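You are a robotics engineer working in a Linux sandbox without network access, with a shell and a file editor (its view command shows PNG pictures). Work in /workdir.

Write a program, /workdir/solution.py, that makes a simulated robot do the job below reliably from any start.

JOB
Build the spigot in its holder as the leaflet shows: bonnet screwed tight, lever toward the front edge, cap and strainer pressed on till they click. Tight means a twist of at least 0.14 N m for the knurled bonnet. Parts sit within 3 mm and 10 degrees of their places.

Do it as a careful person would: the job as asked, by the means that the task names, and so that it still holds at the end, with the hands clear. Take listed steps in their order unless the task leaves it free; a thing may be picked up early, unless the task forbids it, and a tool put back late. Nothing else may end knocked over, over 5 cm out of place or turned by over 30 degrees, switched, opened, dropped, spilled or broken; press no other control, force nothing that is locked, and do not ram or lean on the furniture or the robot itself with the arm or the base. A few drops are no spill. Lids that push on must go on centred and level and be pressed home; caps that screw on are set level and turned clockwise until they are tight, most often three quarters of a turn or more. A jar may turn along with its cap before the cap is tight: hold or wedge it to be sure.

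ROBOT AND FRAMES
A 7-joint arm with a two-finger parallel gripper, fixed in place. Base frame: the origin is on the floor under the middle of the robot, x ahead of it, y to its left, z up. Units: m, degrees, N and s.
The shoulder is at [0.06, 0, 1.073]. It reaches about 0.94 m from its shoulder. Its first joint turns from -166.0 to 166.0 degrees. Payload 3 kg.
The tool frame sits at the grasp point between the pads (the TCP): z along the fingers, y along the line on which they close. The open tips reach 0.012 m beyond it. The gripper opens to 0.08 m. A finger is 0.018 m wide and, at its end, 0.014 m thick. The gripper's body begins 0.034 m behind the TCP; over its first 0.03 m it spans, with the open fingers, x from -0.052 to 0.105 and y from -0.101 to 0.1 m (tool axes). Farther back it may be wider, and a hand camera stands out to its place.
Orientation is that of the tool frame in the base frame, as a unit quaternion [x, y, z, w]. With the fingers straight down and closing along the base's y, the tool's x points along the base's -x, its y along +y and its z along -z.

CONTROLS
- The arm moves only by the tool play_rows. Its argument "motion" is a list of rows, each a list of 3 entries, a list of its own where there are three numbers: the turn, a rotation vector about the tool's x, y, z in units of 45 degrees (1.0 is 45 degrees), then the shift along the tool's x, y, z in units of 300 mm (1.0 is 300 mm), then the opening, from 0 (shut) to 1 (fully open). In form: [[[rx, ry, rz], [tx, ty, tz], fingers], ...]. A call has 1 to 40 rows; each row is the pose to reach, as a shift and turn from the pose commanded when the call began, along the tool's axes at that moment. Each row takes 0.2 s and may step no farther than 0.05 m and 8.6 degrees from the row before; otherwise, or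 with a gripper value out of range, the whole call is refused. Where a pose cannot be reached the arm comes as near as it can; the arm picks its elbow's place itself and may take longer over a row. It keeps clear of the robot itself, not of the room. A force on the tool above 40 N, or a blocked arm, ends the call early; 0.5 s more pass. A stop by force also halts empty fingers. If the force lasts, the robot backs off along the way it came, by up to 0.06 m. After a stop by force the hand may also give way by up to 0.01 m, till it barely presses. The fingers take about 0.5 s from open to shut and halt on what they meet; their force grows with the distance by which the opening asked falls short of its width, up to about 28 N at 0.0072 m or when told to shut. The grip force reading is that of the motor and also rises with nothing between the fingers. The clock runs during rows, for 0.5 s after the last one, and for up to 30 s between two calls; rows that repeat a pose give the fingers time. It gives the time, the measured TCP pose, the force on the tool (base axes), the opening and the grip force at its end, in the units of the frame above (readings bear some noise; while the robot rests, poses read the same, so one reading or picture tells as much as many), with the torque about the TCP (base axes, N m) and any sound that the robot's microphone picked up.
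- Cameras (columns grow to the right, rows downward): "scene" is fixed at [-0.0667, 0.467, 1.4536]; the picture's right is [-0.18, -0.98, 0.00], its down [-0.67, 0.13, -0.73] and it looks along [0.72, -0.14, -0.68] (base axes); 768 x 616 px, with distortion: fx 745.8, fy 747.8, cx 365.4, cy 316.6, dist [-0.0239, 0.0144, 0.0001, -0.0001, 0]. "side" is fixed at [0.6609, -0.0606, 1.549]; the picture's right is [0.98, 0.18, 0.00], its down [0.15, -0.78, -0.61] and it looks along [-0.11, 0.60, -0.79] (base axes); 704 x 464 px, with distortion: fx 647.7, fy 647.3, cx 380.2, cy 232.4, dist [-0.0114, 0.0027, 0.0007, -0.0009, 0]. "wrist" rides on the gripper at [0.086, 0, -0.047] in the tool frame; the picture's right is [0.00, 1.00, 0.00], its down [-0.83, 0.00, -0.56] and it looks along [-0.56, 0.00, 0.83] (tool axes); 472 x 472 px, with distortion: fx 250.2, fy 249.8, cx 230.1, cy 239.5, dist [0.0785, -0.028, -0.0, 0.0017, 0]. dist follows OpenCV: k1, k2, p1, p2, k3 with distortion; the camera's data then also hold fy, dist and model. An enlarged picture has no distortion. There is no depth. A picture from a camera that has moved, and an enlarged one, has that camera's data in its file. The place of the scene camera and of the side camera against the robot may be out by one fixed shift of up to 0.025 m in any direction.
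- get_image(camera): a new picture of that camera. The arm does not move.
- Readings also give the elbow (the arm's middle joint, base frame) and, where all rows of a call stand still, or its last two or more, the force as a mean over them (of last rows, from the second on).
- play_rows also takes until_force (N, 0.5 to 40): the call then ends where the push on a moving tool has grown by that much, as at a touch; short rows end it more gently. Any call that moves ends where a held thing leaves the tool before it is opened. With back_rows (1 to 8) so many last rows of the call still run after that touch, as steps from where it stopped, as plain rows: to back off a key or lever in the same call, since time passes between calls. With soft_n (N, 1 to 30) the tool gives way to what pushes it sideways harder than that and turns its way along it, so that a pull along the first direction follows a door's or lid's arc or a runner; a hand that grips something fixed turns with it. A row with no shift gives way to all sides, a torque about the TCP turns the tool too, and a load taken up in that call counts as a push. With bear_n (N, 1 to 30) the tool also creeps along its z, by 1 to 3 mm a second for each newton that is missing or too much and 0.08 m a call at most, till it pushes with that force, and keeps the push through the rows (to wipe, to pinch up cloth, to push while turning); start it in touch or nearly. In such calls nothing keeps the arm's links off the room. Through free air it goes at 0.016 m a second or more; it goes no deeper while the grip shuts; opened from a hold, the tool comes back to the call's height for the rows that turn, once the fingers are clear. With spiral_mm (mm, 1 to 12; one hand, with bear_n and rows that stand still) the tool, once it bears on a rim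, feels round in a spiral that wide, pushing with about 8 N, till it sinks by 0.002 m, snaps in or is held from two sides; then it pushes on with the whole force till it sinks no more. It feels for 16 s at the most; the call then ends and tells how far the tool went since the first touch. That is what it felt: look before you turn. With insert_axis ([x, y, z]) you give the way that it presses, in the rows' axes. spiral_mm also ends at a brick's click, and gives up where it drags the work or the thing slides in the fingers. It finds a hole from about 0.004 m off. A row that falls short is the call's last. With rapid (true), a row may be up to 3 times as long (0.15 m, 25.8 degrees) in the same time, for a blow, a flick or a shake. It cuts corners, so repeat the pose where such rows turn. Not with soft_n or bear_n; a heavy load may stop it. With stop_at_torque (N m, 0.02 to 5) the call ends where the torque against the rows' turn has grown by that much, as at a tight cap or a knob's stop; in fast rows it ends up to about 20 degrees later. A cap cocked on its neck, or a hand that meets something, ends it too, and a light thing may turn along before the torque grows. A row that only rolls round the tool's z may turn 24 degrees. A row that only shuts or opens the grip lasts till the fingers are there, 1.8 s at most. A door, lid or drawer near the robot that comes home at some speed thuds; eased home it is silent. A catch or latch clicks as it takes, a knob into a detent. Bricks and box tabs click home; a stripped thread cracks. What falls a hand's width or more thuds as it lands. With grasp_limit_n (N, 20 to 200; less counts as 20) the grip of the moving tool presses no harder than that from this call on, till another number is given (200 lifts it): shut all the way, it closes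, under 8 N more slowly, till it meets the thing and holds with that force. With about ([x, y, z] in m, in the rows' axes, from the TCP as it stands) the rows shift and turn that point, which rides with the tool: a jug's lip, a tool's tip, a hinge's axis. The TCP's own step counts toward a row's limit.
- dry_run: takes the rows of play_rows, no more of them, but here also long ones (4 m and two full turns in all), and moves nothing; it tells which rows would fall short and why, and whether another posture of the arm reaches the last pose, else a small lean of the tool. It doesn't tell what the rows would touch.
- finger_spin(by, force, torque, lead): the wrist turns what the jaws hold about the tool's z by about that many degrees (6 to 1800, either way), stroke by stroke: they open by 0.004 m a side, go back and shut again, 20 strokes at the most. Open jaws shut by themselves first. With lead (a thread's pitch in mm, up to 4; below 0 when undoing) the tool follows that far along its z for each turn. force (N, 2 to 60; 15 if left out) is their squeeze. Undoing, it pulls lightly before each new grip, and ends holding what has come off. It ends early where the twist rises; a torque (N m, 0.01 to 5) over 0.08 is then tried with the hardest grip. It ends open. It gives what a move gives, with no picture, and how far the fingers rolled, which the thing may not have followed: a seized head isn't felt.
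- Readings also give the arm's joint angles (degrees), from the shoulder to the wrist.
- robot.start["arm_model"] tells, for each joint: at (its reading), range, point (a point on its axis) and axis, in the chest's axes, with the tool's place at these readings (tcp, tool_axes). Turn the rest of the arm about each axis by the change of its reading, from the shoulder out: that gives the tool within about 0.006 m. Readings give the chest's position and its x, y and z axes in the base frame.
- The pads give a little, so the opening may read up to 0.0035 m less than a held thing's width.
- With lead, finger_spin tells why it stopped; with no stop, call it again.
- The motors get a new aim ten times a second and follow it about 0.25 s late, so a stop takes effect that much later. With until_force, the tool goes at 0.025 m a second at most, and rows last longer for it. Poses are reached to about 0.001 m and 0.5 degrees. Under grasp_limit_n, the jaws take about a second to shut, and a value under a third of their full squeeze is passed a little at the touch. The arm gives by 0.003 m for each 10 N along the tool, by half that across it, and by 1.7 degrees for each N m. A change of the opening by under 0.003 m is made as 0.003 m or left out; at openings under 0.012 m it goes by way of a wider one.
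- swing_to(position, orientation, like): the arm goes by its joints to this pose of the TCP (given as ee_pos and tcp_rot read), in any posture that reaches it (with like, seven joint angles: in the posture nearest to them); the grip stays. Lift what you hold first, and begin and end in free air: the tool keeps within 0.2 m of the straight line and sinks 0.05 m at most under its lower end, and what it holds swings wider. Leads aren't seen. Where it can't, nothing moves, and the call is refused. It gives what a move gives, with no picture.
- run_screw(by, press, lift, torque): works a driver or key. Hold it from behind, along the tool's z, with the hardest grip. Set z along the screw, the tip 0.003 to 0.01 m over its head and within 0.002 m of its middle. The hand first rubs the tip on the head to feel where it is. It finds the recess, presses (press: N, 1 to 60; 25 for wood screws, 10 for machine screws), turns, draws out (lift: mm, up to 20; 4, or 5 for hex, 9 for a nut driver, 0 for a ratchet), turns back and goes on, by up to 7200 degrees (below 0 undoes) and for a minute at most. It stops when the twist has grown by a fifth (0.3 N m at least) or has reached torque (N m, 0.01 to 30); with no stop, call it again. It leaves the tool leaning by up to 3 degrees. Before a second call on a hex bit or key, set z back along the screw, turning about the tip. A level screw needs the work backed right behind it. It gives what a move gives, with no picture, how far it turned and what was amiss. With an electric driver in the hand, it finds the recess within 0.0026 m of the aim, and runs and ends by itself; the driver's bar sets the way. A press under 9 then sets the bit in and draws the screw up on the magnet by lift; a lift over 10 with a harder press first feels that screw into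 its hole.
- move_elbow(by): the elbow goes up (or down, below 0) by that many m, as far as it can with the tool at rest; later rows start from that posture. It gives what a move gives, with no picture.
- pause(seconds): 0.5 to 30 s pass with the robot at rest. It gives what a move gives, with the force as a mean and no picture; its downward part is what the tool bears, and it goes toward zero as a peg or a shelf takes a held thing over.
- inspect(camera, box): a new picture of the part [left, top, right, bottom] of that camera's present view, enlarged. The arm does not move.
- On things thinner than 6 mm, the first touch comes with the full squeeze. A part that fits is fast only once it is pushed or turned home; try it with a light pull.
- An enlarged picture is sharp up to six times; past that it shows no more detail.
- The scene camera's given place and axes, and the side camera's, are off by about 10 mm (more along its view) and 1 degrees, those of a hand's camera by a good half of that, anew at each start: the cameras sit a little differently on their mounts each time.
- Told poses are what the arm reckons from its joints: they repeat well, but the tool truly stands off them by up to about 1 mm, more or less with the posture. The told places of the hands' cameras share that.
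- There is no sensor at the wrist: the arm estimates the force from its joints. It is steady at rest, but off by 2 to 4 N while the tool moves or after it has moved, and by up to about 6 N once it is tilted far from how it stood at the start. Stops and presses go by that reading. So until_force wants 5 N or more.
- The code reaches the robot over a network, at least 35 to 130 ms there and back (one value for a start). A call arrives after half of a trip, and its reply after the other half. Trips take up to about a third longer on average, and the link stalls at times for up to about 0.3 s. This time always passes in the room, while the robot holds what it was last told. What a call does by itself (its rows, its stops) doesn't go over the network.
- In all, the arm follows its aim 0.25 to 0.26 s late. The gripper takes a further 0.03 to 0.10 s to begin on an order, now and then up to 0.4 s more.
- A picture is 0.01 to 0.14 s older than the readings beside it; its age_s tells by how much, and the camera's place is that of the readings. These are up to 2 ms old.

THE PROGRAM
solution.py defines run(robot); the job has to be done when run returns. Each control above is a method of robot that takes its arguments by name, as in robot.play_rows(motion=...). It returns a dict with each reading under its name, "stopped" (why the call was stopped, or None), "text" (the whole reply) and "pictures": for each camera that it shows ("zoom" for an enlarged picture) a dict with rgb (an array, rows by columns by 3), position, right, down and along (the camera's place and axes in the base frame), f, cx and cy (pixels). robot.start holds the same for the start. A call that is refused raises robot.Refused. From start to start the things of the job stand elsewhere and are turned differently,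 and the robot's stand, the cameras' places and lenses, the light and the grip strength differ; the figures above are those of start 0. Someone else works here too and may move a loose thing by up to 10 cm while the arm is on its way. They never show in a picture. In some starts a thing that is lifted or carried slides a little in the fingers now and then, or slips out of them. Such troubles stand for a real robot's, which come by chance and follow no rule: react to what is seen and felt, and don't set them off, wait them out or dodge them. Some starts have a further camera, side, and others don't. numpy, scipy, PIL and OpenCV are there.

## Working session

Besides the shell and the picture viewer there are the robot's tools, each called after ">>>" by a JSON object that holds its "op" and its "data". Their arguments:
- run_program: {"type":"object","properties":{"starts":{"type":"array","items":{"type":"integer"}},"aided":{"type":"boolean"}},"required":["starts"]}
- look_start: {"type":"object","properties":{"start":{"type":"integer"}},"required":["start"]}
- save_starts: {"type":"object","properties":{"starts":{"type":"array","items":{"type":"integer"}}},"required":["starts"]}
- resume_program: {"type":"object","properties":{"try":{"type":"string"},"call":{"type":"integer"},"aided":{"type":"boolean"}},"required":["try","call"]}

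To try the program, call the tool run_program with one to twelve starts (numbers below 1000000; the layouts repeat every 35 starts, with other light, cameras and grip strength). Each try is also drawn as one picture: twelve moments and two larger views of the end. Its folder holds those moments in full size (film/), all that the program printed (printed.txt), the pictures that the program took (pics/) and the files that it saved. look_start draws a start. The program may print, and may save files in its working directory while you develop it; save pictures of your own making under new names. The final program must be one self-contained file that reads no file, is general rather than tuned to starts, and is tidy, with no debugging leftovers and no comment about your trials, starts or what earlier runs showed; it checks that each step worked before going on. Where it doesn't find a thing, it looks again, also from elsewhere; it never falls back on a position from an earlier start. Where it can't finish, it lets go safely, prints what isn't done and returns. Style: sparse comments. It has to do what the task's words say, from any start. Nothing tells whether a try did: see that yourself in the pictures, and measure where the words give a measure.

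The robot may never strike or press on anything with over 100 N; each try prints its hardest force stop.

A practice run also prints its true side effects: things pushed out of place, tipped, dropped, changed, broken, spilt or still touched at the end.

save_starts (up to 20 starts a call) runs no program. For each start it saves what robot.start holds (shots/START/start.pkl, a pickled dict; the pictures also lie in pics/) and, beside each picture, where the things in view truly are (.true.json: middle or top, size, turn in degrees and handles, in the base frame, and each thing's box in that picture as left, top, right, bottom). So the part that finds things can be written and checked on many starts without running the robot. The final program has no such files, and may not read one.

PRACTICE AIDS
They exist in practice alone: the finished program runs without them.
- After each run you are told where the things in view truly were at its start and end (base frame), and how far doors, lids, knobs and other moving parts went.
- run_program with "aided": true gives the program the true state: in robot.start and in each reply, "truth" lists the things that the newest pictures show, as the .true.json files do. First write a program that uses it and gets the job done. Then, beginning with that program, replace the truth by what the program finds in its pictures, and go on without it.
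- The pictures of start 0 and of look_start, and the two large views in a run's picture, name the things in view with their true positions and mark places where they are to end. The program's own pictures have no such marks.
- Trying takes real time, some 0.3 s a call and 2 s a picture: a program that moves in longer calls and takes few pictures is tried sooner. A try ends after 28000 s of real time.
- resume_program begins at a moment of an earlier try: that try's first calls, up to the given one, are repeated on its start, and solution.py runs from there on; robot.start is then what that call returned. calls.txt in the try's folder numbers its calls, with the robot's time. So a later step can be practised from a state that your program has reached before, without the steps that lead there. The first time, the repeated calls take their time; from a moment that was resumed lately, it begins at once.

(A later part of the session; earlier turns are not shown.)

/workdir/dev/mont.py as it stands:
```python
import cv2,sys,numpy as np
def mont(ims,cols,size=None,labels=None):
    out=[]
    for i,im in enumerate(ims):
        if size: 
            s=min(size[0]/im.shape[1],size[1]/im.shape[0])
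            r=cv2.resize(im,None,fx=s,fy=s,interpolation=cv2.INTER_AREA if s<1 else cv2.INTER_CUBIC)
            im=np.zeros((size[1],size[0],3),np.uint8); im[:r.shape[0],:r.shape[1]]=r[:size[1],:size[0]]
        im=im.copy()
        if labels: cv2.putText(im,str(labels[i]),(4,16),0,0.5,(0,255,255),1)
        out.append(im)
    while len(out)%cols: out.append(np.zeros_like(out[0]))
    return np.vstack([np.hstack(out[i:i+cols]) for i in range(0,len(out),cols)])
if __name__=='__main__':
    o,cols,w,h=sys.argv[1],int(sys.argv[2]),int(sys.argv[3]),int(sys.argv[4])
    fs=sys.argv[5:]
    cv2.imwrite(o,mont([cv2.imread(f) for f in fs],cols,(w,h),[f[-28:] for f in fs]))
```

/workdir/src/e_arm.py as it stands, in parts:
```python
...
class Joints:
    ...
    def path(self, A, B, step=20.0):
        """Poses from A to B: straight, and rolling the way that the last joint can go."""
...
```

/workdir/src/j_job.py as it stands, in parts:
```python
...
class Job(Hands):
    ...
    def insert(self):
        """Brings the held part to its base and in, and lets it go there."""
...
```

```bash
cd /workdir; cat src/d_vision.py src/f_find.py
```

```text
# ---------------------------------------------------------------- pictures

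def told_pose(picture):
    axes = np.transpose([picture["right"], picture["down"], picture["along"]])
    return frame(Rotation.from_matrix(axes).as_matrix(), 1000 * np.array(picture["position"]))


class View:
    """An undistorted picture with its camera pose and its oriented edge points."""

    def __init__(self, picture, pose):
        self.rgb = np.ascontiguousarray(picture["rgb"])
        self.f, self.centre = picture["f"], np.array([picture["cx"], picture["cy"]])
        self.size = np.array(self.rgb.shape[1::-1])
        self.pose = pose
        self.screens = []
        self.maps = None
        self._find_edges()

    @property
    def eye(self):
        return self.pose[:3, 3]

    def _find_edges(self):
        image = cv2.GaussianBlur(np.sqrt(self.rgb.astype(np.float32) + 12), (0, 0), 1.1)
        gx, gy = (cv2.Scharr(image, -1, a, 1 - a) / 32 for a in (1, 0))
        xx, yy, xy = (gx * gx).sum(2), (gy * gy).sum(2), (gx * gy).sum(2)
        strength = np.sqrt((xx + yy + np.hypot(xx - yy, 2 * xy)) / 2)
        v, u = np.nonzero(strength[3:-3, 3:-3] > max(0.11, 2.8 * np.median(strength)))
        u, v = u + 3, v + 3
        angle = np.arctan2(2 * xy[v, u], xx[v, u] - yy[v, u]) / 2
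        at, normal = np.c_[u, v].astype(float), np.c_[np.cos(angle), np.sin(angle)]
        mid = strength[v, u]
        lo, hi, far_lo, far_hi = (sample(strength, at + k * normal) for k in (-1, 1, -3, 3))
        peak = (mid > lo) & (mid >= hi) & (np.minimum(far_lo, far_hi) < 0.6 * mid)
        offset = (lo - hi)[peak] / (2 * (lo + hi - 2 * mid)[peak])
        self.edge_normal = normal[peak]
        self.edge_at = at[peak] + offset[:, None] * self.edge_normal
        self.edge_strength = mid[peak]
        self.tree = cKDTree(self.edge_at)

    def project(self, points):
        p = (points - self.eye) @ self.pose[:3, :3]
        return self.centre + self.f * p[..., :2] / np.maximum(p[..., 2:], 1)

    def normals(self, points, tangents):
        """Picture places of edge points, and the edges' normals there."""
        at = self.project(points)
        d = unit(self.project(points + 0.1 * tangents) - at)
        return at, np.stack([d[..., 1], -d[..., 0]], -1)

    def inside(self, at, border=4):
        return ((at > border) & (at < self.size - 1 - border)).all(-1)

    def scale(self, point):
        """Pixels to a millimetre at a point."""
        return self.f / max((point - self.eye) @ self.pose[:3, 2], 1)

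    def on_level(self, at, z):
        ray = np.concatenate([(at - self.centre) / self.f, np.ones(at.shape[:-1] + (1,))], -1) @ self.pose[:3, :3].T
        return self.eye + ray * (z - self.eye[2]) / np.minimum(ray[..., 2:], -1e-3)

    def edge_distance(self, at, normal):
        """Pixels to the nearest edge of like direction, to the nearest pixel."""
        if self.maps is None:
            angle = np.degrees(np.arctan2(self.edge_normal[:, 1], self.edge_normal[:, 0]))
            u, v = np.rint(self.edge_at).astype(int).T
            self.maps = np.zeros((12, *self.rgb.shape[:2]), np.float32)
            for k in range(12):
                mask, like = np.ones(self.rgb.shape[:2], np.uint8), abs(wrap(angle - 15 * k, 180)) < 16
                mask[v[like], u[like]] = 0
                self.maps[k] = cv2.distanceTransform(mask, cv2.DIST_L2, 3)
        k = np.rint(np.degrees(np.arctan2(normal[..., 1], normal[..., 0])) / 15).astype(int) % 12
        p = np.clip(np.rint(at).astype(int), 0, self.size - 1)
        return self.maps[k, p[..., 1], p[..., 0]]

    def nearest(self, at, normal, reach):
        """For each model point the signed pixel gap to the nearest like edge, nan where there is none."""
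        gap = np.full(len(at), np.nan)
        if len(self.edge_at) and len(at):
            d, i = self.tree.query(at, k=int(np.clip(5 * reach, 8, 40)), distance_upper_bound=reach + 0.7)
            i = np.minimum(i, len(self.edge_at) - 1)
            n = self.edge_normal[i]
            like = np.einsum("ijk,ik->ij", n, normal)
            d = np.where(abs(like) > 0.94, d, np.inf)
            best, rows = d.argmin(1), np.arange(len(at))
            found = np.isfinite(d[rows, best])
            across = np.sum((self.edge_at[i[rows, best]] - at) * n[rows, best], 1)
            gap[found] = across[found] / like[rows, best][found]
        return gap


def sample(image, at):
    u, v = np.clip(at, 0, np.array(image.shape[1::-1]) - 1.001).T
    i, j = v.astype(int), u.astype(int)
    a, b = v - i, u - j
    return (image[i, j] * (1 - b) + image[i, j + 1] * b) * (1 - a) + (image[i + 1, j] * (1 - b) + image[i + 1, j + 1] * b) * a


def visible(shape, T, view):
    """The edge points and tangents of a shape, in its own frame, that a view would show."""
    points, tangents = shape.edges(apply(inv(T), view.eye))
    placed = apply(T, points)
    keep = view.inside(view.project(placed))
    keep &= abs(np.sum(unit(placed - view.eye) * (tangents @ T[:3, :3].T), 1)) < 0.97
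    keep[keep] = ~hidden(placed[keep], view.eye, [(shape, T, -0.08)] + view.screens)
    return points[keep], tangents[keep]


def gaps(view, T, points, tangents, reach):
    at, normal = view.normals(apply(T, points), tangents @ T[:3, :3].T)
    return normal, view.nearest(at, normal, reach)


def pull(view, T, points, tangents, about, reach):
    """The normal equations by which a view's edges shift a pose and turn it about a point."""
    pixels = max(reach * view.scale(about), 1.2)
    normal, gap = gaps(view, T, points, tangents, pixels)
    ok = np.isfinite(gap)
    placed, n = apply(T, points[ok]), normal[ok]
    p = (placed - view.eye) @ view.pose[:3, :3]
    g = np.c_[n, -np.sum(n * p[:, :2], 1) / p[:, 2]] * (view.f / p[:, 2:]) @ view.pose[:3, :3].T
    J = np.c_[g, np.radians(np.cross(placed - about, g))]
    w = 0.5 / (1 + (2.5 * gap[ok] / pixels) ** 2) ** 2 / max(1, pixels / 2) ** 2
    return (J.T * w) @ J, (J.T * w) @ gap[ok]


def refine(shape, T, views, slack, reaches=(1.5, 0.8, 0.4, 0.25), prior=None, axes=np.eye(3)):
    """Fits a pose to the edges. slack: how far it may be from prior along axes (mm) and about them (degrees).

    Returns the pose and the share of its edges that the views show."""
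    prior = T if prior is None else prior
    free = np.kron(np.eye(2), axes) * np.array(slack, float)
    scaled = np.linalg.pinv(free)
    for reach in reaches:
        seen = [(view, *visible(shape, T, view)) for view in views]
        for _ in range(3):
            about = apply(T, shape.middle)
            A, b = np.eye(6), -scaled @ np.r_[about - apply(prior, shape.middle), rotvec(T @ inv(prior))]
            for view, points, tangents in seen:
                stiffness, force = pull(view, T, points, tangents, about, reach)
                A, b = A + free.T @ stiffness @ free, b + free.T @ force
            T = nudge(T, free @ np.linalg.solve(A, b), about)
    return T, support(shape, T, views, seen)


def support(shape, T, views, seen=None, reach=0.2):
    hits, count = 0.0, 8
    for view, points, tangents in seen or [(view, *visible(shape, T, view)) for view in views]:
        pixels = max(reach * view.scale(apply(T, shape.middle)), 1.2)
        gap = gaps(view, T, points, tangents, pixels)[1]
        hits += np.nansum(np.clip(1.3 - abs(gap) / pixels, 0, 1))
        count += len(points)
    return hits / count


def swivel(shape, T, views, period):
    """The best fit among the turns of T about its own z: (pose, support)."""
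    reach = 1.3 if period == 360 else 0.4
    turns = sorted((T @ turn(Z, a) for a in range(0, period or 1, 3)), key=lambda P: -support(shape, P, views, reach=reach))
    fits = [refine(shape, P, views, (0.5, 0.5, 0.2, 0.3, 0.3, 3), (reach, 0.5, 0.25), axes=T[:3, :3]) for P in [T] + turns[:4]]
    return max(fits, key=lambda fit: fit[1])


def sweep(shape, T, views, offsets, blur):
    """Coarse scores of the pose T shifted by each of offsets; blur is the gap (mm) that still counts."""
    score, count = np.zeros(len(offsets)), np.full(len(offsets), 6.0)
    for view in views:
        points, tangents = visible(shape, T, view)
        stride = max(1, len(points) // 90)
        placed = apply(T, points[::stride])
        normal = view.normals(placed, tangents[::stride] @ T[:3, :3].T)[1]
        at = view.project(placed + offsets[:, None])
        inside = view.inside(at)
        pixels = max(blur * view.scale(apply(T, shape.middle)), 1.5)
        score += (np.clip(1 - view.edge_distance(at, normal) / pixels, 0, 1) * inside).sum(1)
        count += len(placed)
    return score / count


def candidates(shape, guesses, views, step, keep):
    """The likeliest poses among the guesses, each a pose and the offsets to try it at, which lie step apart."""
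    found = []
    for T, offsets in guesses:
        score = sweep(shape, T, views, offsets, 1.3 * step)
        for _ in range(max(2, keep // len(guesses))):
            k = score.argmax()
            found.append((score[k], shift(*offsets[k]) @ T))
            score[norm(offsets - offsets[k], axis=1) < 1.8 * step] = -1
    return [T for _, T in sorted(found, key=lambda item: -item[0])[:keep]]


def search(shape, guesses, views, extent, step, slack, keep=4):
    """The best fit within extent (mm along x, y, z) of any of the guesses: (pose, support)."""
    reaches = [r for r in (3.2, 1.6, 0.8) if r < 1.7 * step] + [0.4, 0.25]
    found = candidates(shape, [(T, grid(extent, step)) for T in guesses], views, step, keep)
    fits = [refine(shape, T, views, slack, reaches) for T in found]
    return max(fits, key=lambda fit: fit[1])


# ---------------------------------------------------------------- finding things

RING = np.array([turn(Z, a)[:3, 0] for a in range(0, 360, 20)])


def tints(view):
    """Redness against blue and against green for each pixel, as logs of ratios, and the log of brightness."""
    r, g, b = np.log(cv2.GaussianBlur(view.rgb.astype(np.float32), (0, 0), 1.0) + 6).transpose(2, 0, 1)
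    return r - b, r - g, (r + g + b) / 3


def shares(view, mask, points):
    """For each row of points, the share that falls on a mask."""
    at = view.project(points)
    u, v = np.clip(np.rint(at).astype(int), 0, view.size - 1).transpose(2, 0, 1)
    return (mask[v, u] & view.inside(at)).mean(1)


def peaks(places, score, least, apart, count):
    """The places with the highest scores, keeping apart."""
    score, found = score.copy(), []
    while len(found) < count and score.max(initial=0) > least:
        found.append(places[score.argmax()])
        score[norm(places - found[-1], axis=1) < apart] = 0
    return found


def covered(view, things, margin):
    """Which pixels show one of things, a list of (shape, pose), or lie within margin of it."""
    mask = np.zeros(view.rgb.shape[:2], np.uint8)
    for shape, T in things:
        for corners in shape.hulls:
            at = np.clip(view.project(apply(T, corners)), -3e4, 3e4)
            cv2.fillConvexPoly(mask, cv2.convexHull(at.astype(np.int32)), 1)
    return cv2.dilate(mask, np.ones((2 * margin + 1,) * 2, np.uint8)) > 0


def holder_spots(view, shoulder):
    """Places in reach where something of the holder's colour and size stands on the bench, the likeliest first."""
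    places = np.r_[shoulder[:2], TABLE] + grid((900, 900, 0), 8)
    places = places[(norm(places - shoulder, axis=1) < 950) & view.inside(view.project(places))]
    warmth, redness, light = tints(view)
    brown = (warmth > 0.25) & (redness > 0.17) & (light < np.percentile(light, 90) - 0.45)
    score = shares(view, brown, places[:, None] + np.vstack([22 * RING + 8 * Z, 22 * RING + 45 * Z, 36 * RING + 8 * Z]))
    score *= shares(view, warmth < 0.05, places[:, None] + np.vstack([95 * RING, 125 * RING]))
    return peaks(places, score, 0.15, 70, 3)


def arrow_first(view, holder):
    """The holder's pose, or its half turn: the one that has the blue arrow where the picture shows it."""
    weights = np.array([(2, 1, 1), (1, 2, 1), (1, 1, 2), (4 / 3,) * 3]) / 4
    warmth = tints(view)[0]
    return min((holder, holder @ turn(Z, 180)), key=lambda T: sample(warmth, view.project(apply(T, weights @ ARROW))).mean())


def bench_tints(view, holder):
    at = view.project(apply(holder, grid((250, 150, 0), 10)))
    at = at[view.inside(at)]
    return np.array([np.median(sample(tint, at) if len(at) else tint) for tint in tints(view)])


def against_bench(view, holder):
    """The tints of a view less those of the bench round the holder."""
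    return np.array(tints(view)) - bench_tints(view, holder)[:, None, None]


def find_leaflet(view, holder):
    """Where the bench's colour gives way to the leaflet's behind the holder: (pose, score)."""
    warmth = against_bench(view, holder)[0]
    poses = np.array([holder @ shift(y=y) @ turn(Z, a) for y in range(100, 340, 4) for a in range(-30, 31, 2)])
    face, front = (np.array([(x, y, z) for x in range(-140, 141, 20) for y, z in row])
                   for row in ([(4, 5), (9, 12)], [(-6, 0), (-16, 0)]))
    face, front = (points @ poses[:, :3, :3].transpose(0, 2, 1) + poses[:, None, :3, 3] for points in (face, front))
    score = shares(view, warmth > 0.22, face) * shares(view, warmth < 0.22, front)
    return poses[score.argmax()], score.max()


def find_bottles(view, holder):
    """Places where a light, round cap stands over a dark shoulder, as seen from above."""
    warmth, _, light = against_bench(view, holder)
    centre = view.on_level(view.centre, holder[2, 3])
    offsets = grid((220, 220, 0), 2)
    places = (centre + offsets)[:, None]
    score = sweep(SHAPES["bottle"], shift(*centre), [view], offsets, 3.5)
    score *= shares(view, light > 0, places + np.vstack([4 * RING[::3], 10 * RING[::2]]) + 145 * Z)
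    score *= shares(view, (warmth > 0.3) & (light < -0.15), places + 18 * RING + 80 * Z)
    return peaks(places[:, 0], score, 0.3, 50, 6)


def part_spots(view, holder, known, least):
    """Places on the bench with edges that none of the known things explains, the likeliest first."""
    u, v = np.rint(view.edge_at).astype(int).T
    edges = np.zeros(view.rgb.shape[:2], np.float32)
    edges[v, u] = np.minimum(view.edge_strength, 0.5)
    explained = covered(view, known, 3)
    places = apply(holder, grid((380, 280, 0), 5) + 14 * Z)
    places = places[view.inside(view.project(places))]
    density = sample(cv2.GaussianBlur(edges * ~explained, (0, 0), 7), view.project(places))
    bench = shares(view, (abs(against_bench(view, holder)[0]) < 0.25) | explained, places[:, None] + np.vstack([45 * RING, 70 * RING]))
    return peaks(places, np.minimum(density, 0.03 + density / 5) * bench ** 2, least, 28, 30)


def calibrate(sightings, pads, holder):
    """The wrist camera's error on its mount and the holder's pose that suit all that the camera saw.

    sightings of the holder and pads, those of the open fingers, are lists of (view, pose)."""
    terms = []
    for name, seen in ("holder", sightings), ("pads", pads):
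        shape = SHAPES[name]
        for view, T in seen:
            stiffness = pull(view, T, *visible(shape, T, view), apply(T, shape.middle), 0.25)[0]
            weight = np.linalg.cholesky(inv(inv(stiffness + 1e-3 * np.eye(6)) + 0.005 * np.eye(6))).T
            terms.append((shape.middle, view.tool, inv(view.pose) @ T, weight, name == "pads"))

    def poses(v):
        return shift(*v[:3]) @ turn(v[3:6]), shift(v[6], v[7], TABLE + v[8]) @ turn(v[9:]) @ turn(Z, heading(holder[:3, 0]))

    def residuals(v):
        error, H = poses(v)
        out = [v[:3] / 6, v[3:6] / 0.6, v[8:11] / (0.7, 0.1, 0.1)]
        for middle, tool, relative, weight, own in terms:
            T, expected = tool @ MOUNT @ error @ relative, tool if own else H
            out.append(weight @ np.r_[apply(T, middle) - apply(expected, middle), rotvec(T @ inv(expected))])
        return np.concatenate(out)

    fit = least_squares(residuals, np.r_[np.zeros(6), holder[:2, 3], np.zeros(4)], loss="soft_l1", f_scale=2)
    return *poses(fit.x), fit.fun[9:].std()
```

```bash
cd /workdir; cat dev/lib.py dev/ed.py dev/sum.sh dev/n.sh dev/sv.py dev/t7.py dev/run_e1.py; ls runs | tail -30; ls dev
```

```text
import glob,os,pickle,sys,time
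for _f in sorted(glob.glob('/workdir/src/*.py')): exec(compile(open(_f).read(),_f,'exec'))
from mont import mont
def told(c): return frame(np.array([c['right'],c['down'],c['along']]).T,np.array(c['position'])*1000)
def overlay(view,items,zoom=1):
    im=cv2.resize(view.rgb[:,:,::-1],None,fx=zoom,fy=zoom,interpolation=cv2.INTER_CUBIC).copy()
    for shape,T in items:
        p,t=visible(shape,T,view)
        if not len(p): continue
        px=max(0.2*view.scale(apply(T,shape.middle)),1.2)
        g=gaps(view,T,p,t,px)[1]
        for a,gg in zip(view.project(apply(T,p)),g):
            cv2.circle(im,tuple(int(round(((x+.5)*zoom-.5)*8)) for x in a),9,(0,255,0) if np.isfinite(gg) else (255,0,255),-1,cv2.LINE_AA,3)
    return im
def logged(run, i):
    d=pickle.load(open(f'/workdir/runs/{run}/log.pkl','rb'))['views'][i]
    v=View(dict(rgb=cv2.imdecode(d['png'],1),f=d['f'],cx=d['centre'][0],cy=d['centre'][1]),d['pose']); v.tool=d['tool']; v.opening=d['opening']; v.truth=d['truth']
    return v
def edge_image(view,zoom=2):
    im=cv2.resize(view.rgb[:,:,::-1],None,fx=zoom,fy=zoom,interpolation=cv2.INTER_CUBIC).copy()
    for a in view.edge_at: cv2.circle(im,tuple(int(round(((x+.5)*zoom-.5)*8)) for x in a),5,(0,0,255),-1,cv2.LINE_AA,3)
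    return im
def sub(path, old, new, count=1):
    path='/workdir/'+path; s=open(path).read(); assert old in s, (path, old); open(path,'w').write(s.replace(old,new,count))
def cut(path, start, end, new):
    path='/workdir/'+path; s=open(path).read(); a=s.index(start); b=s.index(end,a) if end else len(s); open(path,'w').write(s[:a]+new+s[b:])
#!/bin/bash
for d in /workdir/runs/$1_start*; do echo "== $(basename $d)"; grep -E "AGAIN|FAILED|hemmed|END|heard|body off|lever yaw|set down|no route|passed its limit|blocked" $d/notes.txt | cut -c1-${W:-110}; done
#!/bin/bash
# usage: n.sh run from to  -- compact notes between two patterns
sed -n "/${2:-.}/,/${3:-^NEVER}/p" /workdir/runs/$1/notes.txt | grep -v "again holder" | sed 's/stopped: stopped in row \([0-9]*\): the force.*as far along as the tool got/STOP row \1/; s/; chest.*//' | cut -c1-${W:-165}
# usage: sv.py cols size run sel [run sel ...]
import sys,pickle,cv2,numpy as np,glob
sys.path.insert(0,'/workdir/dev')
from mont import mont
ims=[];lab=[]; cols,sz=int(sys.argv[1]),int(sys.argv[2]); args=sys.argv[3:]
for run,sel in zip(args[::2],args[1::2]):
    L=pickle.load(open(f'/workdir/runs/{run}/log.pkl','rb'))['views']; idx=[]
    for t in sel.split(','):
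        if ':' in t: a,b=t.split(':'); idx+=list(range(len(L)))[slice(int(a) if a else None,int(b) if b else None)]
        elif t: idx.append(int(t)%len(L))
    for i in idx:
        im=cv2.imdecode(L[i]['png'],1)[:,:,::-1].copy()
        for at,ok in L[i].get('marks',[]):
            for a,o in zip(at,ok): cv2.circle(im,tuple(int(round(x*8)) for x in a),10,(0,255,0) if o else (255,0,255),-1,cv2.LINE_AA,3)
        ims.append(im); lab.append(f'{run.split("start")[-1]} #{i}')
cv2.imwrite('/workdir/v/m1.png',mont(ims,cols,(sz,sz),lab))
exec(open('dev/lib.py').read()); exec(open('dev/truth.py').read())
import json
def note(*a): pass
def layout(s):
    things={}
    for f in glob.glob(f'shots/{s}/pics/*.true.json'):
        for t in json.load(open(f))['things']: things[t['name']+(str(t['yaw']) if 'bottle' in t['name'] else '')]=t
    d=pickle.load(open(f'shots/{s}/start.pkl','rb')); room=Room(Joints(d)); room.poses.update(truth_poses(list(things.values())))
    bs=[t for t in things.values() if 'bottle' in t['name']]
    KN={0:(593.6,473.3,-45),1:(435,556.6,0),4:(771.8,85.4,-45),5:(535.3,503.3,0),7:(384.6,555.4,0),8:(535.7,505,0)}
    if s in KN: H=shift(*KN[s][:2],740)@turn(Z,KN[s][2])
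    elif bs:
        yaw=-45 if any(round(t['yaw']) in(-70,-45,-20) for t in bs) else 0; b=bs[0]
        H=shift(b['centre'][0]*1000,b['centre'][1]*1000,740)@turn(Z,yaw)@shift(312,5-85*round((b['yaw']-yaw)/25))
    else:
        pic=d['pictures']['scene']; v=View(pic,told_pose(pic)); rest=room.poses.get('rest',room.poses.get('liner'))
        sp=min(holder_spots(v,room.joints.shoulder),key=lambda p:np.linalg.norm(p-rest[:3,3]))
        H=search(SHAPES['holder'],[shift(*sp)@turn(Z,a) for a in (0,-45)],[v],(30,30,0),2,(10,10,0,0,0,0))[0]
    room.poses['holder']=H
    for k in(-1,0,1): room.poses[f'bottle {k}']=H@shift(-312,-5+85*k)
    if 'spigot leaflet' in things: L=things['spigot leaflet']; room.poses['leaflet']=shift(L['centre'][0]*1000,L['centre'][1]*1000,740)@turn(Z,L['yaw'])@shift(y=-96)
    if 'stem seal' in things and 'shank gasket' in things:
        g,sl=(np.array(things[k]['centre'])*1000 for k in('shank gasket','stem seal')); room.poses['rest']=shift(g[0],g[1],740)@turn(Z,heading(sl-g)-90)
    if 'rest' in room.poses:
        for n,P in ON_REST.items(): room.poses[n]=room.poses['rest']@P[0]
    return room
if __name__=='__main__':
  for s in map(int,sys.argv[1:]):
    room=layout(s)
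    if room is None: print(s,'no bottles'); continue
    pl=Planner(room); out=[]; t=time.time()
    for n,p in PARTS.items():
        seat=room.poses[p.base]@p.seat
        if n in room.poses:
            r=pl.plan(n,room.poses[n],seat,DOWN)
            if r is None: out.append(f'{n} NONE')
            else:
                T=r[0]@r[1]; del room.poses[n]; g,drop=pl.deliver(n,seat,inv(r[1]),r.width); g=g@r[1]
                out.append(f'{n[:3]} {between(-Z,T[:3,2]):.0f}>{between(-Z,g[:3,2]):.0f}'+('' if r.width==p.grips[0].width else f'w{r.width:.0f}')+('' if drop==p.drop else f'd{drop:.0f}'))
        else: out.append(f'{n[:3]} ?')
        room.poses[n]=seat
        if n in PRESSES: e=pl.pressing(n,PRESSES[n][-1],seat,p.drop); out[-1]+=' pNONE' if e is None else f' p{between(-Z,e[:3,2]):.0f}'
    print(s,'|'.join(out),f'{time.time()-t:.0f}s',flush=True)


def run(robot):
    job = Job(robot); arm = job.arm; J = arm.joints
    def show(tag): print(tag, np.round(arm.reply['joint angles']).tolist(), arm.reply['elbow'], 'canon', J.solve([arm.tool])[2][0].round().tolist())
    def swing(goal, like):
        try:
            r = arm.read(arm.robot.swing_to(position=((goal[:3, 3] - arm.bias) / 1000).tolist(), orientation=Rotation.from_matrix(goal[:3, :3]).as_quat().tolist(), **(dict(like=list(map(float, like))) if like is not None else {})))
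            arm.aim = arm.tool; show('swung'); return True
        except robot.Refused as e: print('refused', e)
    def elbow(by):
        r = arm.read(arm.robot.move_elbow(by=by)); show(f'elbow {by}')
    def upright(bearing, r, z, roll): return shift(*J.shoulder[:2], z) @ turn(Z, bearing) @ shift(r) @ turn(Z, -roll) @ DOWN
    def dry(tag, goal):
        r = robot.dry_run(motion=arm.rows(J.path(arm.aim, goal, 60))); print('dry', tag, r['text'][:500].replace('\n', '; '))
    def move(tag, goal):
        try: arm.move(goal); show(tag + ' ' + str(near(arm.tool, goal, 3, 2)))
        except robot.Refused: show(tag + ' refused')
    point = next(job.vantage_points())
    goal = job.aimed(point, 405 / np.cos(np.radians(24)), -160, 58)
    print(goal.round(2))
    dry('overlook', goal)
    b = J.bearing(arm.tool)
    dry('b-30', upright(b - 30, 450, 1100, -40)); dry('b-30 roll-180', upright(b - 30, 450, 1100, -180)); dry('b roll-180', upright(b, 420, 1100, -180))
    move('b-60', upright(b - 60, 480, 1100, 0)); elbow(0.02); elbow(0.02)
    g = upright(b - 60, 480, 1100, -40); swing(g, J.solve([g])[2][0])
    move('b', upright(b, 420, 1095, 30)); elbow(0.02); elbow(0.02)
    dry('overlook', goal)
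    swing(goal, None)
043_start7
043_start9
044_start12
044_start13
044_start14
044_start15
044_start4
044_start6
044_start8
044_start9
045_start14
045_start16
045_start17
045_start18
045_start19
045_start2
045_start4
045_start8
046_start14
047_start14
047_start20
047_start21
047_start22
047_start23
047_start24
047_start25
047_start4
048_start14
049_start14
050_start14
ba0.py
build.sh
devlib.py
dims.py
ed.py
fit0.py
fit1.py
fitdims.py
hook.py
lib.py
mont.py
n.sh
old
r1.py
run_collect.py
run_d1.py
run_dev.py
run_e1.py
run_g1.py
run_phys.py
show.py
sum.sh
sv.py
t1.py
t10.py
t11.py
t12.py
t13.py
t14.py
t15.py
t16.py
t17.py
t18.py
t19.py
t2.py
t20.py
t21.py
t22.py
t23.py
t24.py
t25.py
t26.py
t27.py
t28.py
t29.py
t3.py
t30.py
t31.py
t32.py
t33.py
t34.py
t35.py
t36.py
t37.py
t38.py
t39.py
t4.py
t40.py
t41.py
t5.py
t6.py
t7.py
t8.py
t9.py
tab.py
tags.py
tr.py
truth.py
```

```bash
cd /workdir; for r in 048 049 050; do echo == $r; cut -c1-420 runs/${r}_start14/printed.txt; done; python3 - <<'E'
import pickle,numpy as np
for s in range(35):
    d=pickle.load(open(f'shots/{s}/start.pkl','rb'))
    print(s,np.round(d['joint angles']).astype(int).tolist(),np.round(np.array(d['ee_pos'])*1000).astype(int).tolist(),np.round(np.array(d['chest position'])*1000).astype(int).tolist(), 'side' in d['pictures'])
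print(d['arm_model'])
E
```

```text
== 048
start [62.0, -39.0, 51.0, 137.0, 31.0, 72.0, 96.0] [-0.0699, -0.1111, 1.3509] canon [122.0, -23.0, 0.0, 139.0, 0.0, 64.0, 119.0]
rolled [68.0, -36.0, 47.0, 138.0, 27.0, 70.0, 7.0] [-0.0482, -0.105, 1.3628] canon [122.0, -23.0, 0.0, 139.0, 0.0, 64.0, 30.0]
elbow 0.15 [68.0, -36.0, 47.0, 138.0, 27.0, 70.0, 7.0] [-0.0482, -0.105, 1.3628] canon [122.0, -23.0, 0.0, 139.0, 0.0, 64.0, 30.0]
    None 70.4, 7.4]; elbow: [-0.0482, -0.105, 1.3628]; out of reach, approached as far as the arm can: row 1; chest position: [-0.0, 0.0003, 1.0731]; chest axes: [[1.0, 0.0, 0.0], [0.0, 1.0, 0.0], [0.0, 0.0, 1.0]]
elbow 0.05 [68.0, -36.0, 47.0, 138.0, 27.0, 70.0, 7.0] [-0.0482, -0.105, 1.3628] canon [122.0, -23.0, 0.0, 139.0, 0.0, 64.0, 30.0]
    None 
elbow 0.05 [68.0, -36.0, 47.0, 138.0, 27.0, 70.0, 7.0] [-0.0482, -0.105, 1.3628] canon [122.0, -23.0, 0.0, 139.0, 0.0, 64.0, 30.0]
    None 
elbow -0.05 [52.0, -49.0, 57.0, 136.0, 40.0, 79.0, -4.0] [-0.122, -0.1211, 1.3147] canon [122.0, -23.0, 0.0, 139.0, 0.0, 64.0, 30.0]
    None 
elbow 0.05 [68.0, -36.0, 47.0, 138.0, 27.0, 70.0, 7.0] [-0.0489, -0.105, 1.3621] canon [122.0, -23.0, 0.0, 139.0, 0.0, 64.0, 30.0]
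    None 
refused it found no way there; nothing moved
refused it found no way there; nothing moved
elbow -0.05 [52.0, -49.0, 57.0, 136.0, 41.0, 79.0, -4.0] [-0.1249, -0.1232, 1.3132] canon [122.0, -23.0, -0.0, 139.0, -0.0, 64.0, 30.0]
    None 
elbow -0.1 [37.0, -70.0, 61.0, 134.0, 55.0, 95.0, -16.0] [-0.2091, -0.1121, 1.2201] canon [122.0, -23.0, -0.0, 139.0, -0.0, 64.0, 30.0]
    None 
elbow 0.15 [65.0, -38.0, 50.0, 138.0, 29.0, 72.0, 5.0] [-0.0611, -0.1089, 1.356] canon [122.0, -23.0, -0.0, 139.0, -0.0, 64.0, 30.0]
    None les: [64.7, -37.6, 49.5, 137.6, 29.3, 71.5, 5.4]; elbow: [-0.0611, -0.1089, 1.356]; chest position: [0.0001, 0.0004, 1.0731]; chest axes: [[1.0, 0.0, -0.0001], [0.0, 1.0, -0.0001], [0.0001, 0.0001, 1.0]]
Traceback (most recent call last):
  File "solution.py", line 2125, in run
    arm.move(upright(b - 30, 450, 1100, roll)); show(f'roll {roll}')
    ~~~~~~~~^^^^^^^^^^^^^^^^^^^^^^^^^^^^^^^^^^
  File "solution.py", line 713, in move
    return self.follow(self.joints.path(self.aim, goal, step), **options)
           ~~~~~~~~~~~^^^^^^^^^^^^^^^^^^^^^^^^^^^^^^^^^^^^^^^^^^^^^^^^^^^
  File "solution.py", line 708, in follow
    stopped = self.play(poses[k:k + 20] + poses[-1:] * (k + 20 >= len(poses)), **options)
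  File "solution.py", line 699, in play
    reply = self.read(self.robot.play_rows(motion=self.rows(poses), **options))
                      ~~~~~~~~~~~~~~~~~~~~^^^^^^^^^^^^^^^^^^^^^^^^^^^^^^^^^^^^
  File "solution.py", line 2089, in call
    r = f(**kw); _CALLS[0] += 1
Refused: row 1 steps farther than a row can; nothing moved
== 049
== 050
[[ 2.8000e-01  8.4000e-01  4.6000e-01  1.2078e+02]
 [ 4.5000e-01 -5.4000e-01  7.2000e-01  5.6471e+02]
 [ 8.5000e-01  0.0000e+00 -5.3000e-01  1.0484e+03]
 [ 0.0000e+00  0.0000e+00  0.0000e+00  1.0000e+00]]
dry overlook would fall short: row 21, 22, 23, 24, 25, 26, 27, 28, 29, 30, 31, 32, 33, 34, 35, 36, 37 (row 21: the arm would meet the robot's body; short by 0.005 m and 3.0 degrees; another posture of the arm reaches the last pose)
dry b-30 would fall short: row 8, 9, 10, 11, 12, 13, 14, 15, 16, 17 (row 8: the arm would meet the robot's body; short by 0.013 m and 7.0 degrees; another posture of the arm reaches the last pose)
dry b-30 roll-180 would fall short: row 14, 17, 20, 21, 22, 23, 24, 25, 26, 27, 28, 29, 30, 31, 32, 33, 34, 35 (row 14: the arm would meet the robot's body; short by 0.003 m and 3.0 degrees; another posture of the arm reaches the last pose)
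dry b roll-180 would fall short: row 23, 24, 25, 26, 27, 28, 29, 30, 31, 32, 33, 34, 35, 36, 37, 38 (row 23: joint 2, 7 at its end (1 is at the shoulder); short by 0.002 m and 123.0 degrees; another posture of the arm reaches the last pose)
b-60 refused [29.0, -70.0, 58.0, 138.0, 53.0, 94.0, 49.0] [-0.2201, -0.0728, 1.2239] canon [109.0, -29.0, 0.0, 143.0, 0.0, 65.0, 95.0]
elbow 0.02 [29.0, -70.0, 58.0, 138.0, 53.0, 94.0, 50.0] [-0.2201, -0.0739, 1.223] canon [109.0, -29.0, 0.0, 144.0, 0.0, 65.0, 95.0]
elbow 0.02 [29.0, -70.0, 58.0, 138.0, 53.0, 94.0, 50.0] [-0.2201, -0.0739, 1.223] canon [109.0, -29.0, 0.0, 144.0, 0.0, 65.0, 95.0]
refused it found no way there; nothing moved
b True [45.0, -58.0, 60.0, 135.0, 48.0, 86.0, -9.0] [-0.165, -0.1231, 1.276] canon [122.0, -23.0, 0.0, 139.0, 0.0, 64.0, 30.0]
elbow 0.02 [47.0, -56.0, 59.0, 136.0, 46.0, 84.0, -8.0] [-0.1539, -0.1241, 1.2868] canon [122.0, -23.0, 0.0, 139.0, 0.0, 64.0, 30.0]
elbow 0.02 [51.0, -50.0, 58.0, 136.0, 42.0, 80.0, -4.0] [-0.1298, -0.123, 1.3089] canon [122.0, -23.0, 0.0, 139.0, 0.0, 64.0, 30.0]
dry overlook would fall short: row 15, 16, 17, 18, 19, 20, 21, 22, 23, 24, 25, 26 (row 15: the arm would meet the robot's body; short by 0.007 m and 3.0 degrees; another posture of the arm reaches the last pose)
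refused it found no way there; nothing moved
0 [12, -29, 0, 158, 0, 51, 12] [410, 72, 1005] [0, 0, 1073] True
1 [22, -36, 0, 148, 0, 68, 22] [387, 137, 1106] [0, 0, 1073] True
2 [52, -4, 0, 124, 0, 60, 53] [377, 414, 1063] [0, 0, 1073] True
3 [67, -28, 1, 153, 1, 55, 67] [200, 345, 1032] [0, 0, 1073] True
4 [-12, -23, -2, 139, -1, 63, -13] [470, -101, 1090] [0, 0, 1073] True
5 [10, -29, 1, 143, 1, 66, 11] [445, 77, 1101] [0, 0, 1073] True
6 [40, -17, 0, 141, 0, 56, 40] [396, 281, 1044] [0, 0, 1073] True
7 [18, -7, 0, 137, 0, 50, 19] [513, 153, 1006] [0, 0, 1073] True
8 [0, -36, -1, 151, -1, 66, 0] [412, -6, 1086] [0, 0, 1073] True
9 [67, -10, 21, 129, 4, 60, 85] [78, 495, 1072] [0, 0, 1073] True
10 [48, 0, 0, 130, 0, 51, 48] [404, 387, 1004] [0, 0, 1073] True
11 [69, -11, 0, 132, 0, 59, 69] [232, 448, 1063] [0, 0, 1073] True
12 [58, -4, 0, 122, 0, 62, 58] [338, 446, 1083] [0, 0, 1073] True
13 [15, -13, 0, 144, 0, 50, 16] [486, 119, 1006] [0, 0, 1073] True
14 [62, -39, 51, 137, 31, 72, 96] [-163, 357, 1095] [0, 0, 1073] True
15 [73, -15, 11, 134, 3, 62, 82] [107, 460, 1082] [0, 0, 1073] True
16 [32, -8, 0, 129, 0, 59, 32] [479, 266, 1066] [0, 0, 1073] True
17 [9, -19, 0, 144, 0, 56, 9] [481, 69, 1042] [0, 0, 1073] True
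18 [74, -8, 10, 124, 2, 64, 83] [113, 503, 1096] [0, 0, 1073] True
19 [76, -12, 0, 133, 0, 59, 76] [174, 463, 1066] [0, 0, 1073] True
20 [66, -34, 29, 149, 18, 63, 82] [14, 373, 1062] [0, 0, 1073] True
21 [29, -16, 0, 145, 0, 51, 29] [439, 208, 1015] [0, 0, 1073] True
22 [12, -14, -27, 139, -8, 54, -9] [500, -123, 1032] [0, 0, 1073] True
23 [62, -25, 38, 145, 18, 56, 88] [-25, 410, 1029] [0, 0, 1073] True
24 [27, -17, 0, 148, 0, 48, 28] [430, 193, 999] [0, 0, 1073] True
25 [67, -8, 0, 131, 0, 57, 67] [250, 456, 1052] [0, 0, 1073] True
26 [23, -26, 2, 155, 1, 51, 24] [398, 158, 1010] [0, 0, 1073] True
27 [-2, -22, -2, 145, 0, 57, -3] [474, -27, 1048] [0, 0, 1073] True
28 [32, -8, 0, 130, 0, 58, 32] [478, 264, 1057] [0, 0, 1073] True
29 [16, -34, 1, 153, 0, 62, 16] [399, 102, 1064] [0, 0, 1073] True
30 [47, -19, 0, 135, 0, 64, 48] [358, 327, 1100] [0, 0, 1073] True
31 [18, -39, -6, 155, -5, 65, 15] [388, 66, 1072] [0, 0, 1073] True
32 [26, -35, -3, 152, -2, 62, 24] [387, 137, 1068] [0, 0, 1073] True
33 [32, -22, 1, 137, 0, 65, 32] [424, 230, 1100] [0, 0, 1073] True
34 [77, -34, 1, 146, 1, 68, 78] [132, 358, 1106] [0, 0, 1073] True
{'at': [77.1, -34.21, 1.26, 146.31, 0.77, 67.86, 77.88], 'range': [[-164.0, 164.0], [-99.0, 99.0], [-164.0, 164.0], [6.0, 174.0], [-164.0, 164.0], [-33.0, 179.0], [-209.0, 119.0]], 'point': [[0.06, 0.0, 0.0], [0.06, 0.0, 0.0], [0.0204, -0.1732, 0.2613], [0.0338, -0.1063, 0.3077], [0.1141, 0.2721, 0.2396], [0.1141, 0.2721, 0.2396], [0.1326, 0.3582, 0.1326]], 'axis': [[0.0, 0.0, 1.0], [-0.9748, 0.2232, 0.0], [-0.1255, -0.548, 0.827], [-0.9786, 0.2054, -0.0124], [0.1949, 0.9057, -0.3764], [-0.9776, 0.2104, 0.0001], [0.0001, 0.0005, -1.0]], 'slides': [False, False, False, False, False, False, False], 'tcp': [0.1326, 0.3583, 0.0326], 'tool_axes': [[-1.0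, 0.0004, 0.0], [0.0004, 1.0, 0.0005], [0.0001, 0.0005, -1.0]]}cut: runs/049_start14/printed.txt: No such file or directory
```

```bash
cd /workdir; python3 - <<'E'
import pickle,numpy as np
for s in range(35):
    d=pickle.load(open(f'shots/{s}/start.pkl','rb'))
    print(s,np.round(d['joint angles']).astype(int).tolist(),*[(c,np.round(np.array(d['pictures'][c]['position'])*1000).astype(int).tolist()) for c in ('scene','side') if c in d['pictures']])
print(d.keys()); print(d['text'])
E
ls runs/047_start14 runs/047_start14/film; ls shots/14/pics
```

```text
0 [12, -29, 0, 158, 0, 51, 12] ('scene', [-67, 467, 1454]) ('side', [661, -61, 1549])
1 [22, -36, 0, 148, 0, 68, 22] ('scene', [1071, 306, 1438]) ('side', [1685, 144, 1843])
2 [52, -4, 0, 124, 0, 60, 53] ('scene', [1042, 120, 1319]) ('side', [-289, 333, 1420])
3 [67, -28, 1, 153, 1, 55, 67] ('scene', [965, 227, 1374]) ('side', [-249, 336, 1325])
4 [-12, -23, -2, 139, -1, 63, -13] ('scene', [65, 199, 1393]) ('side', [894, -836, 1595])
5 [10, -29, 1, 143, 1, 66, 11] ('scene', [77, 141, 1529]) ('side', [1036, 278, 1529])
6 [40, -17, 0, 141, 0, 56, 40] ('scene', [585, -330, 1305]) ('side', [-207, 502, 1320])
7 [18, -7, 0, 137, 0, 50, 19] ('scene', [-177, 302, 1495]) ('side', [900, 209, 1496])
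8 [0, -36, -1, 151, -1, 66, 0] ('scene', [924, -60, 1536]) ('side', [-75, 392, 1548])
9 [67, -10, 21, 129, 4, 60, 85] ('scene', [1055, 292, 1315]) ('side', [1360, -272, 1880])
10 [48, 0, 0, 130, 0, 51, 48] ('scene', [1014, -598, 1790]) ('side', [-197, 273, 1341])
11 [69, -11, 0, 132, 0, 59, 69] ('scene', [858, 122, 1569]) ('side', [1314, -215, 2071])
12 [58, -4, 0, 122, 0, 62, 58] ('scene', [987, 1, 1347]) ('side', [1482, -399, 1744])
13 [15, -13, 0, 144, 0, 50, 16] ('scene', [-161, 211, 1409]) ('side', [968, 162, 1409])
14 [62, -39, 51, 137, 31, 72, 96] ('scene', [710, 390, 1468]) ('side', [-422, 790, 1511])
15 [73, -15, 11, 134, 3, 62, 82] ('scene', [986, 189, 1473]) ('side', [26, 810, 1474])
16 [32, -8, 0, 129, 0, 59, 32] ('scene', [-192, 367, 1509]) ('side', [876, 455, 1420])
17 [9, -19, 0, 144, 0, 56, 9] ('scene', [1251, 204, 1324]) ('side', [1882, 26, 1690])
18 [74, -8, 10, 124, 2, 64, 83] ('scene', [-358, 560, 1351]) ('side', [263, -90, 1423])
19 [76, -12, 0, 133, 0, 59, 76] ('scene', [928, 183, 1368]) ('side', [-160, -27, 1370])
20 [66, -34, 29, 149, 18, 63, 82] ('scene', [676, 115, 1604]) ('side', [-46, 779, 1613])
21 [29, -16, 0, 145, 0, 51, 29] ('scene', [1295, 50, 1644]) ('side', [-94, 294, 1426])
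22 [12, -14, -27, 139, -8, 54, -9] ('scene', [1159, -546, 1408]) ('side', [1158, -1209, 1890])
23 [62, -25, 38, 145, 18, 56, 88] ('scene', [791, 240, 1487]) ('side', [-206, 693, 1488])
24 [27, -17, 0, 148, 0, 48, 28] ('scene', [928, 280, 1423]) ('side', [-362, 380, 1423])
25 [67, -8, 0, 131, 0, 57, 67] ('scene', [835, 272, 1541]) ('side', [102, 860, 1566])
26 [23, -26, 2, 155, 1, 51, 24] ('scene', [-75, 525, 1417]) ('side', [852, -428, 1642])
27 [-2, -22, -2, 145, 0, 57, -3] ('scene', [680, -249, 1524]) ('side', [32, 459, 1524])
28 [32, -8, 0, 130, 0, 58, 32] ('scene', [879, 125, 1529]) ('side', [70, 131, 1530])
29 [16, -34, 1, 153, 0, 62, 16] ('scene', [-261, 236, 1355]) ('side', [988, 82, 1355])
30 [47, -19, 0, 135, 0, 64, 48] ('scene', [1046, 97, 1443]) ('side', [-21, 208, 1442])
31 [18, -39, -6, 155, -5, 65, 15] ('scene', [853, -17, 1463]) ('side', [1284, -404, 1940])
32 [26, -35, -3, 152, -2, 62, 24] ('scene', [928, 139, 1504]) ('side', [-148, 357, 1447])
33 [32, -22, 1, 137, 0, 65, 32] ('scene', [-238, 245, 1402]) ('side', [953, 305, 1400])
34 [77, -34, 1, 146, 1, 68, 78] ('scene', [772, 133, 1566]) ('side', [1346, -408, 1823])
dict_keys(['stopped', 'text', 'time_s', 'ee_pos', 'tcp_rot', 'wrist_force', 'moment', 'opening', 'grasp_force', 'joint angles', 'elbow', 'chest position', 'chest axes', 'pictures', 'arm_model'])
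time_s: 0.0
ee_pos: [0.1325, 0.3581, 1.1058]
tcp_rot: [0.0, 1.0, 0.0, 0.0]
wrist_force: [0.0, 0.0, 0.0]
moment: [0.0, 0.0, 0.0]
opening: 0.08
grasp_force: 0.2
joint angles: [77.1, -34.2, 1.3, 146.3, 0.8, 67.9, 77.9]
elbow: [0.0342, -0.1062, 1.3811]
chest position: [-0.0, -0.0002, 1.073]
chest axes: [[1.0, 0.0, 0.0], [0.0, 1.0, 0.0], [0.0, 0.0, 1.0]]
runs/047_start14:
calls.txt
film
film.png
log.pkl
notes.txt
pics
printed.txt
solution.py

runs/047_start14/film:
00_0s.png
01_0s.png
02_6s.png
03_6s.png
04_6s.png
05_6s.png
06_12s.png
07_12s.png
08_12s.png
09_12s.png
10_14s.png
11_14s.png
000_scene.json
000_scene.png
000_scene.true.json
000_side.json
000_side.png
000_side.true.json
000_wrist.json
000_wrist.png
000_wrist.true.json
```

View /workdir/runs/047_start14/film.png

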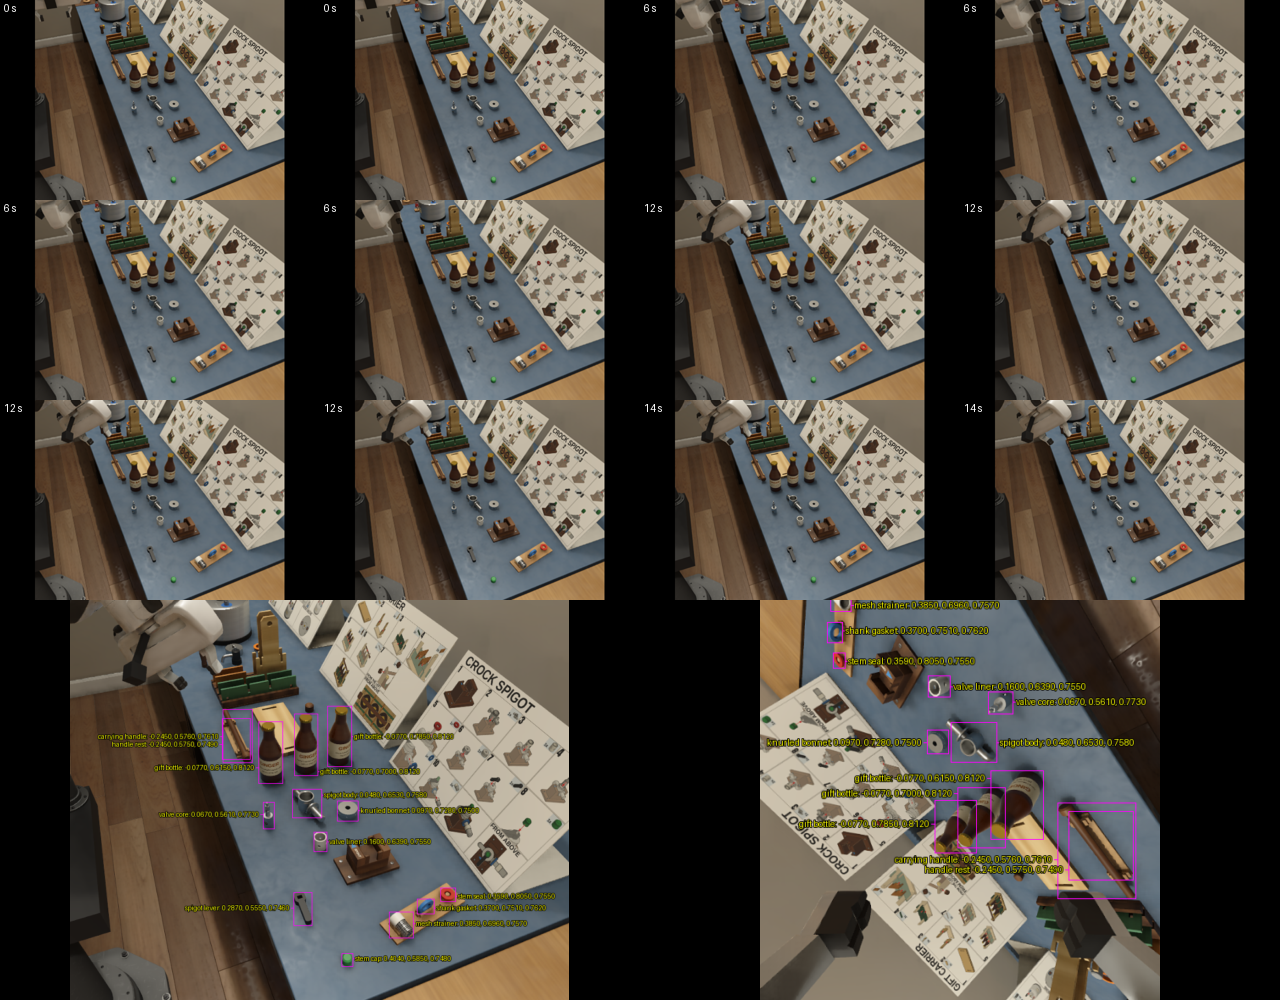

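```bash
cd /workdir; python3 - <<'E'
import sys,cv2; sys.path.insert(0,'dev')
from mont import mont
L=[(17,'side'),(1,'side'),(9,'side'),(12,'side'),(22,'side'),(11,'side')]
cv2.imwrite('v/m1.png',mont([cv2.imread(f'shots/{s}/pics/000_{c}.png') for s,c in L],3,(520,400),[str(x) for x in L]))
E
```

```text
(no output)
```

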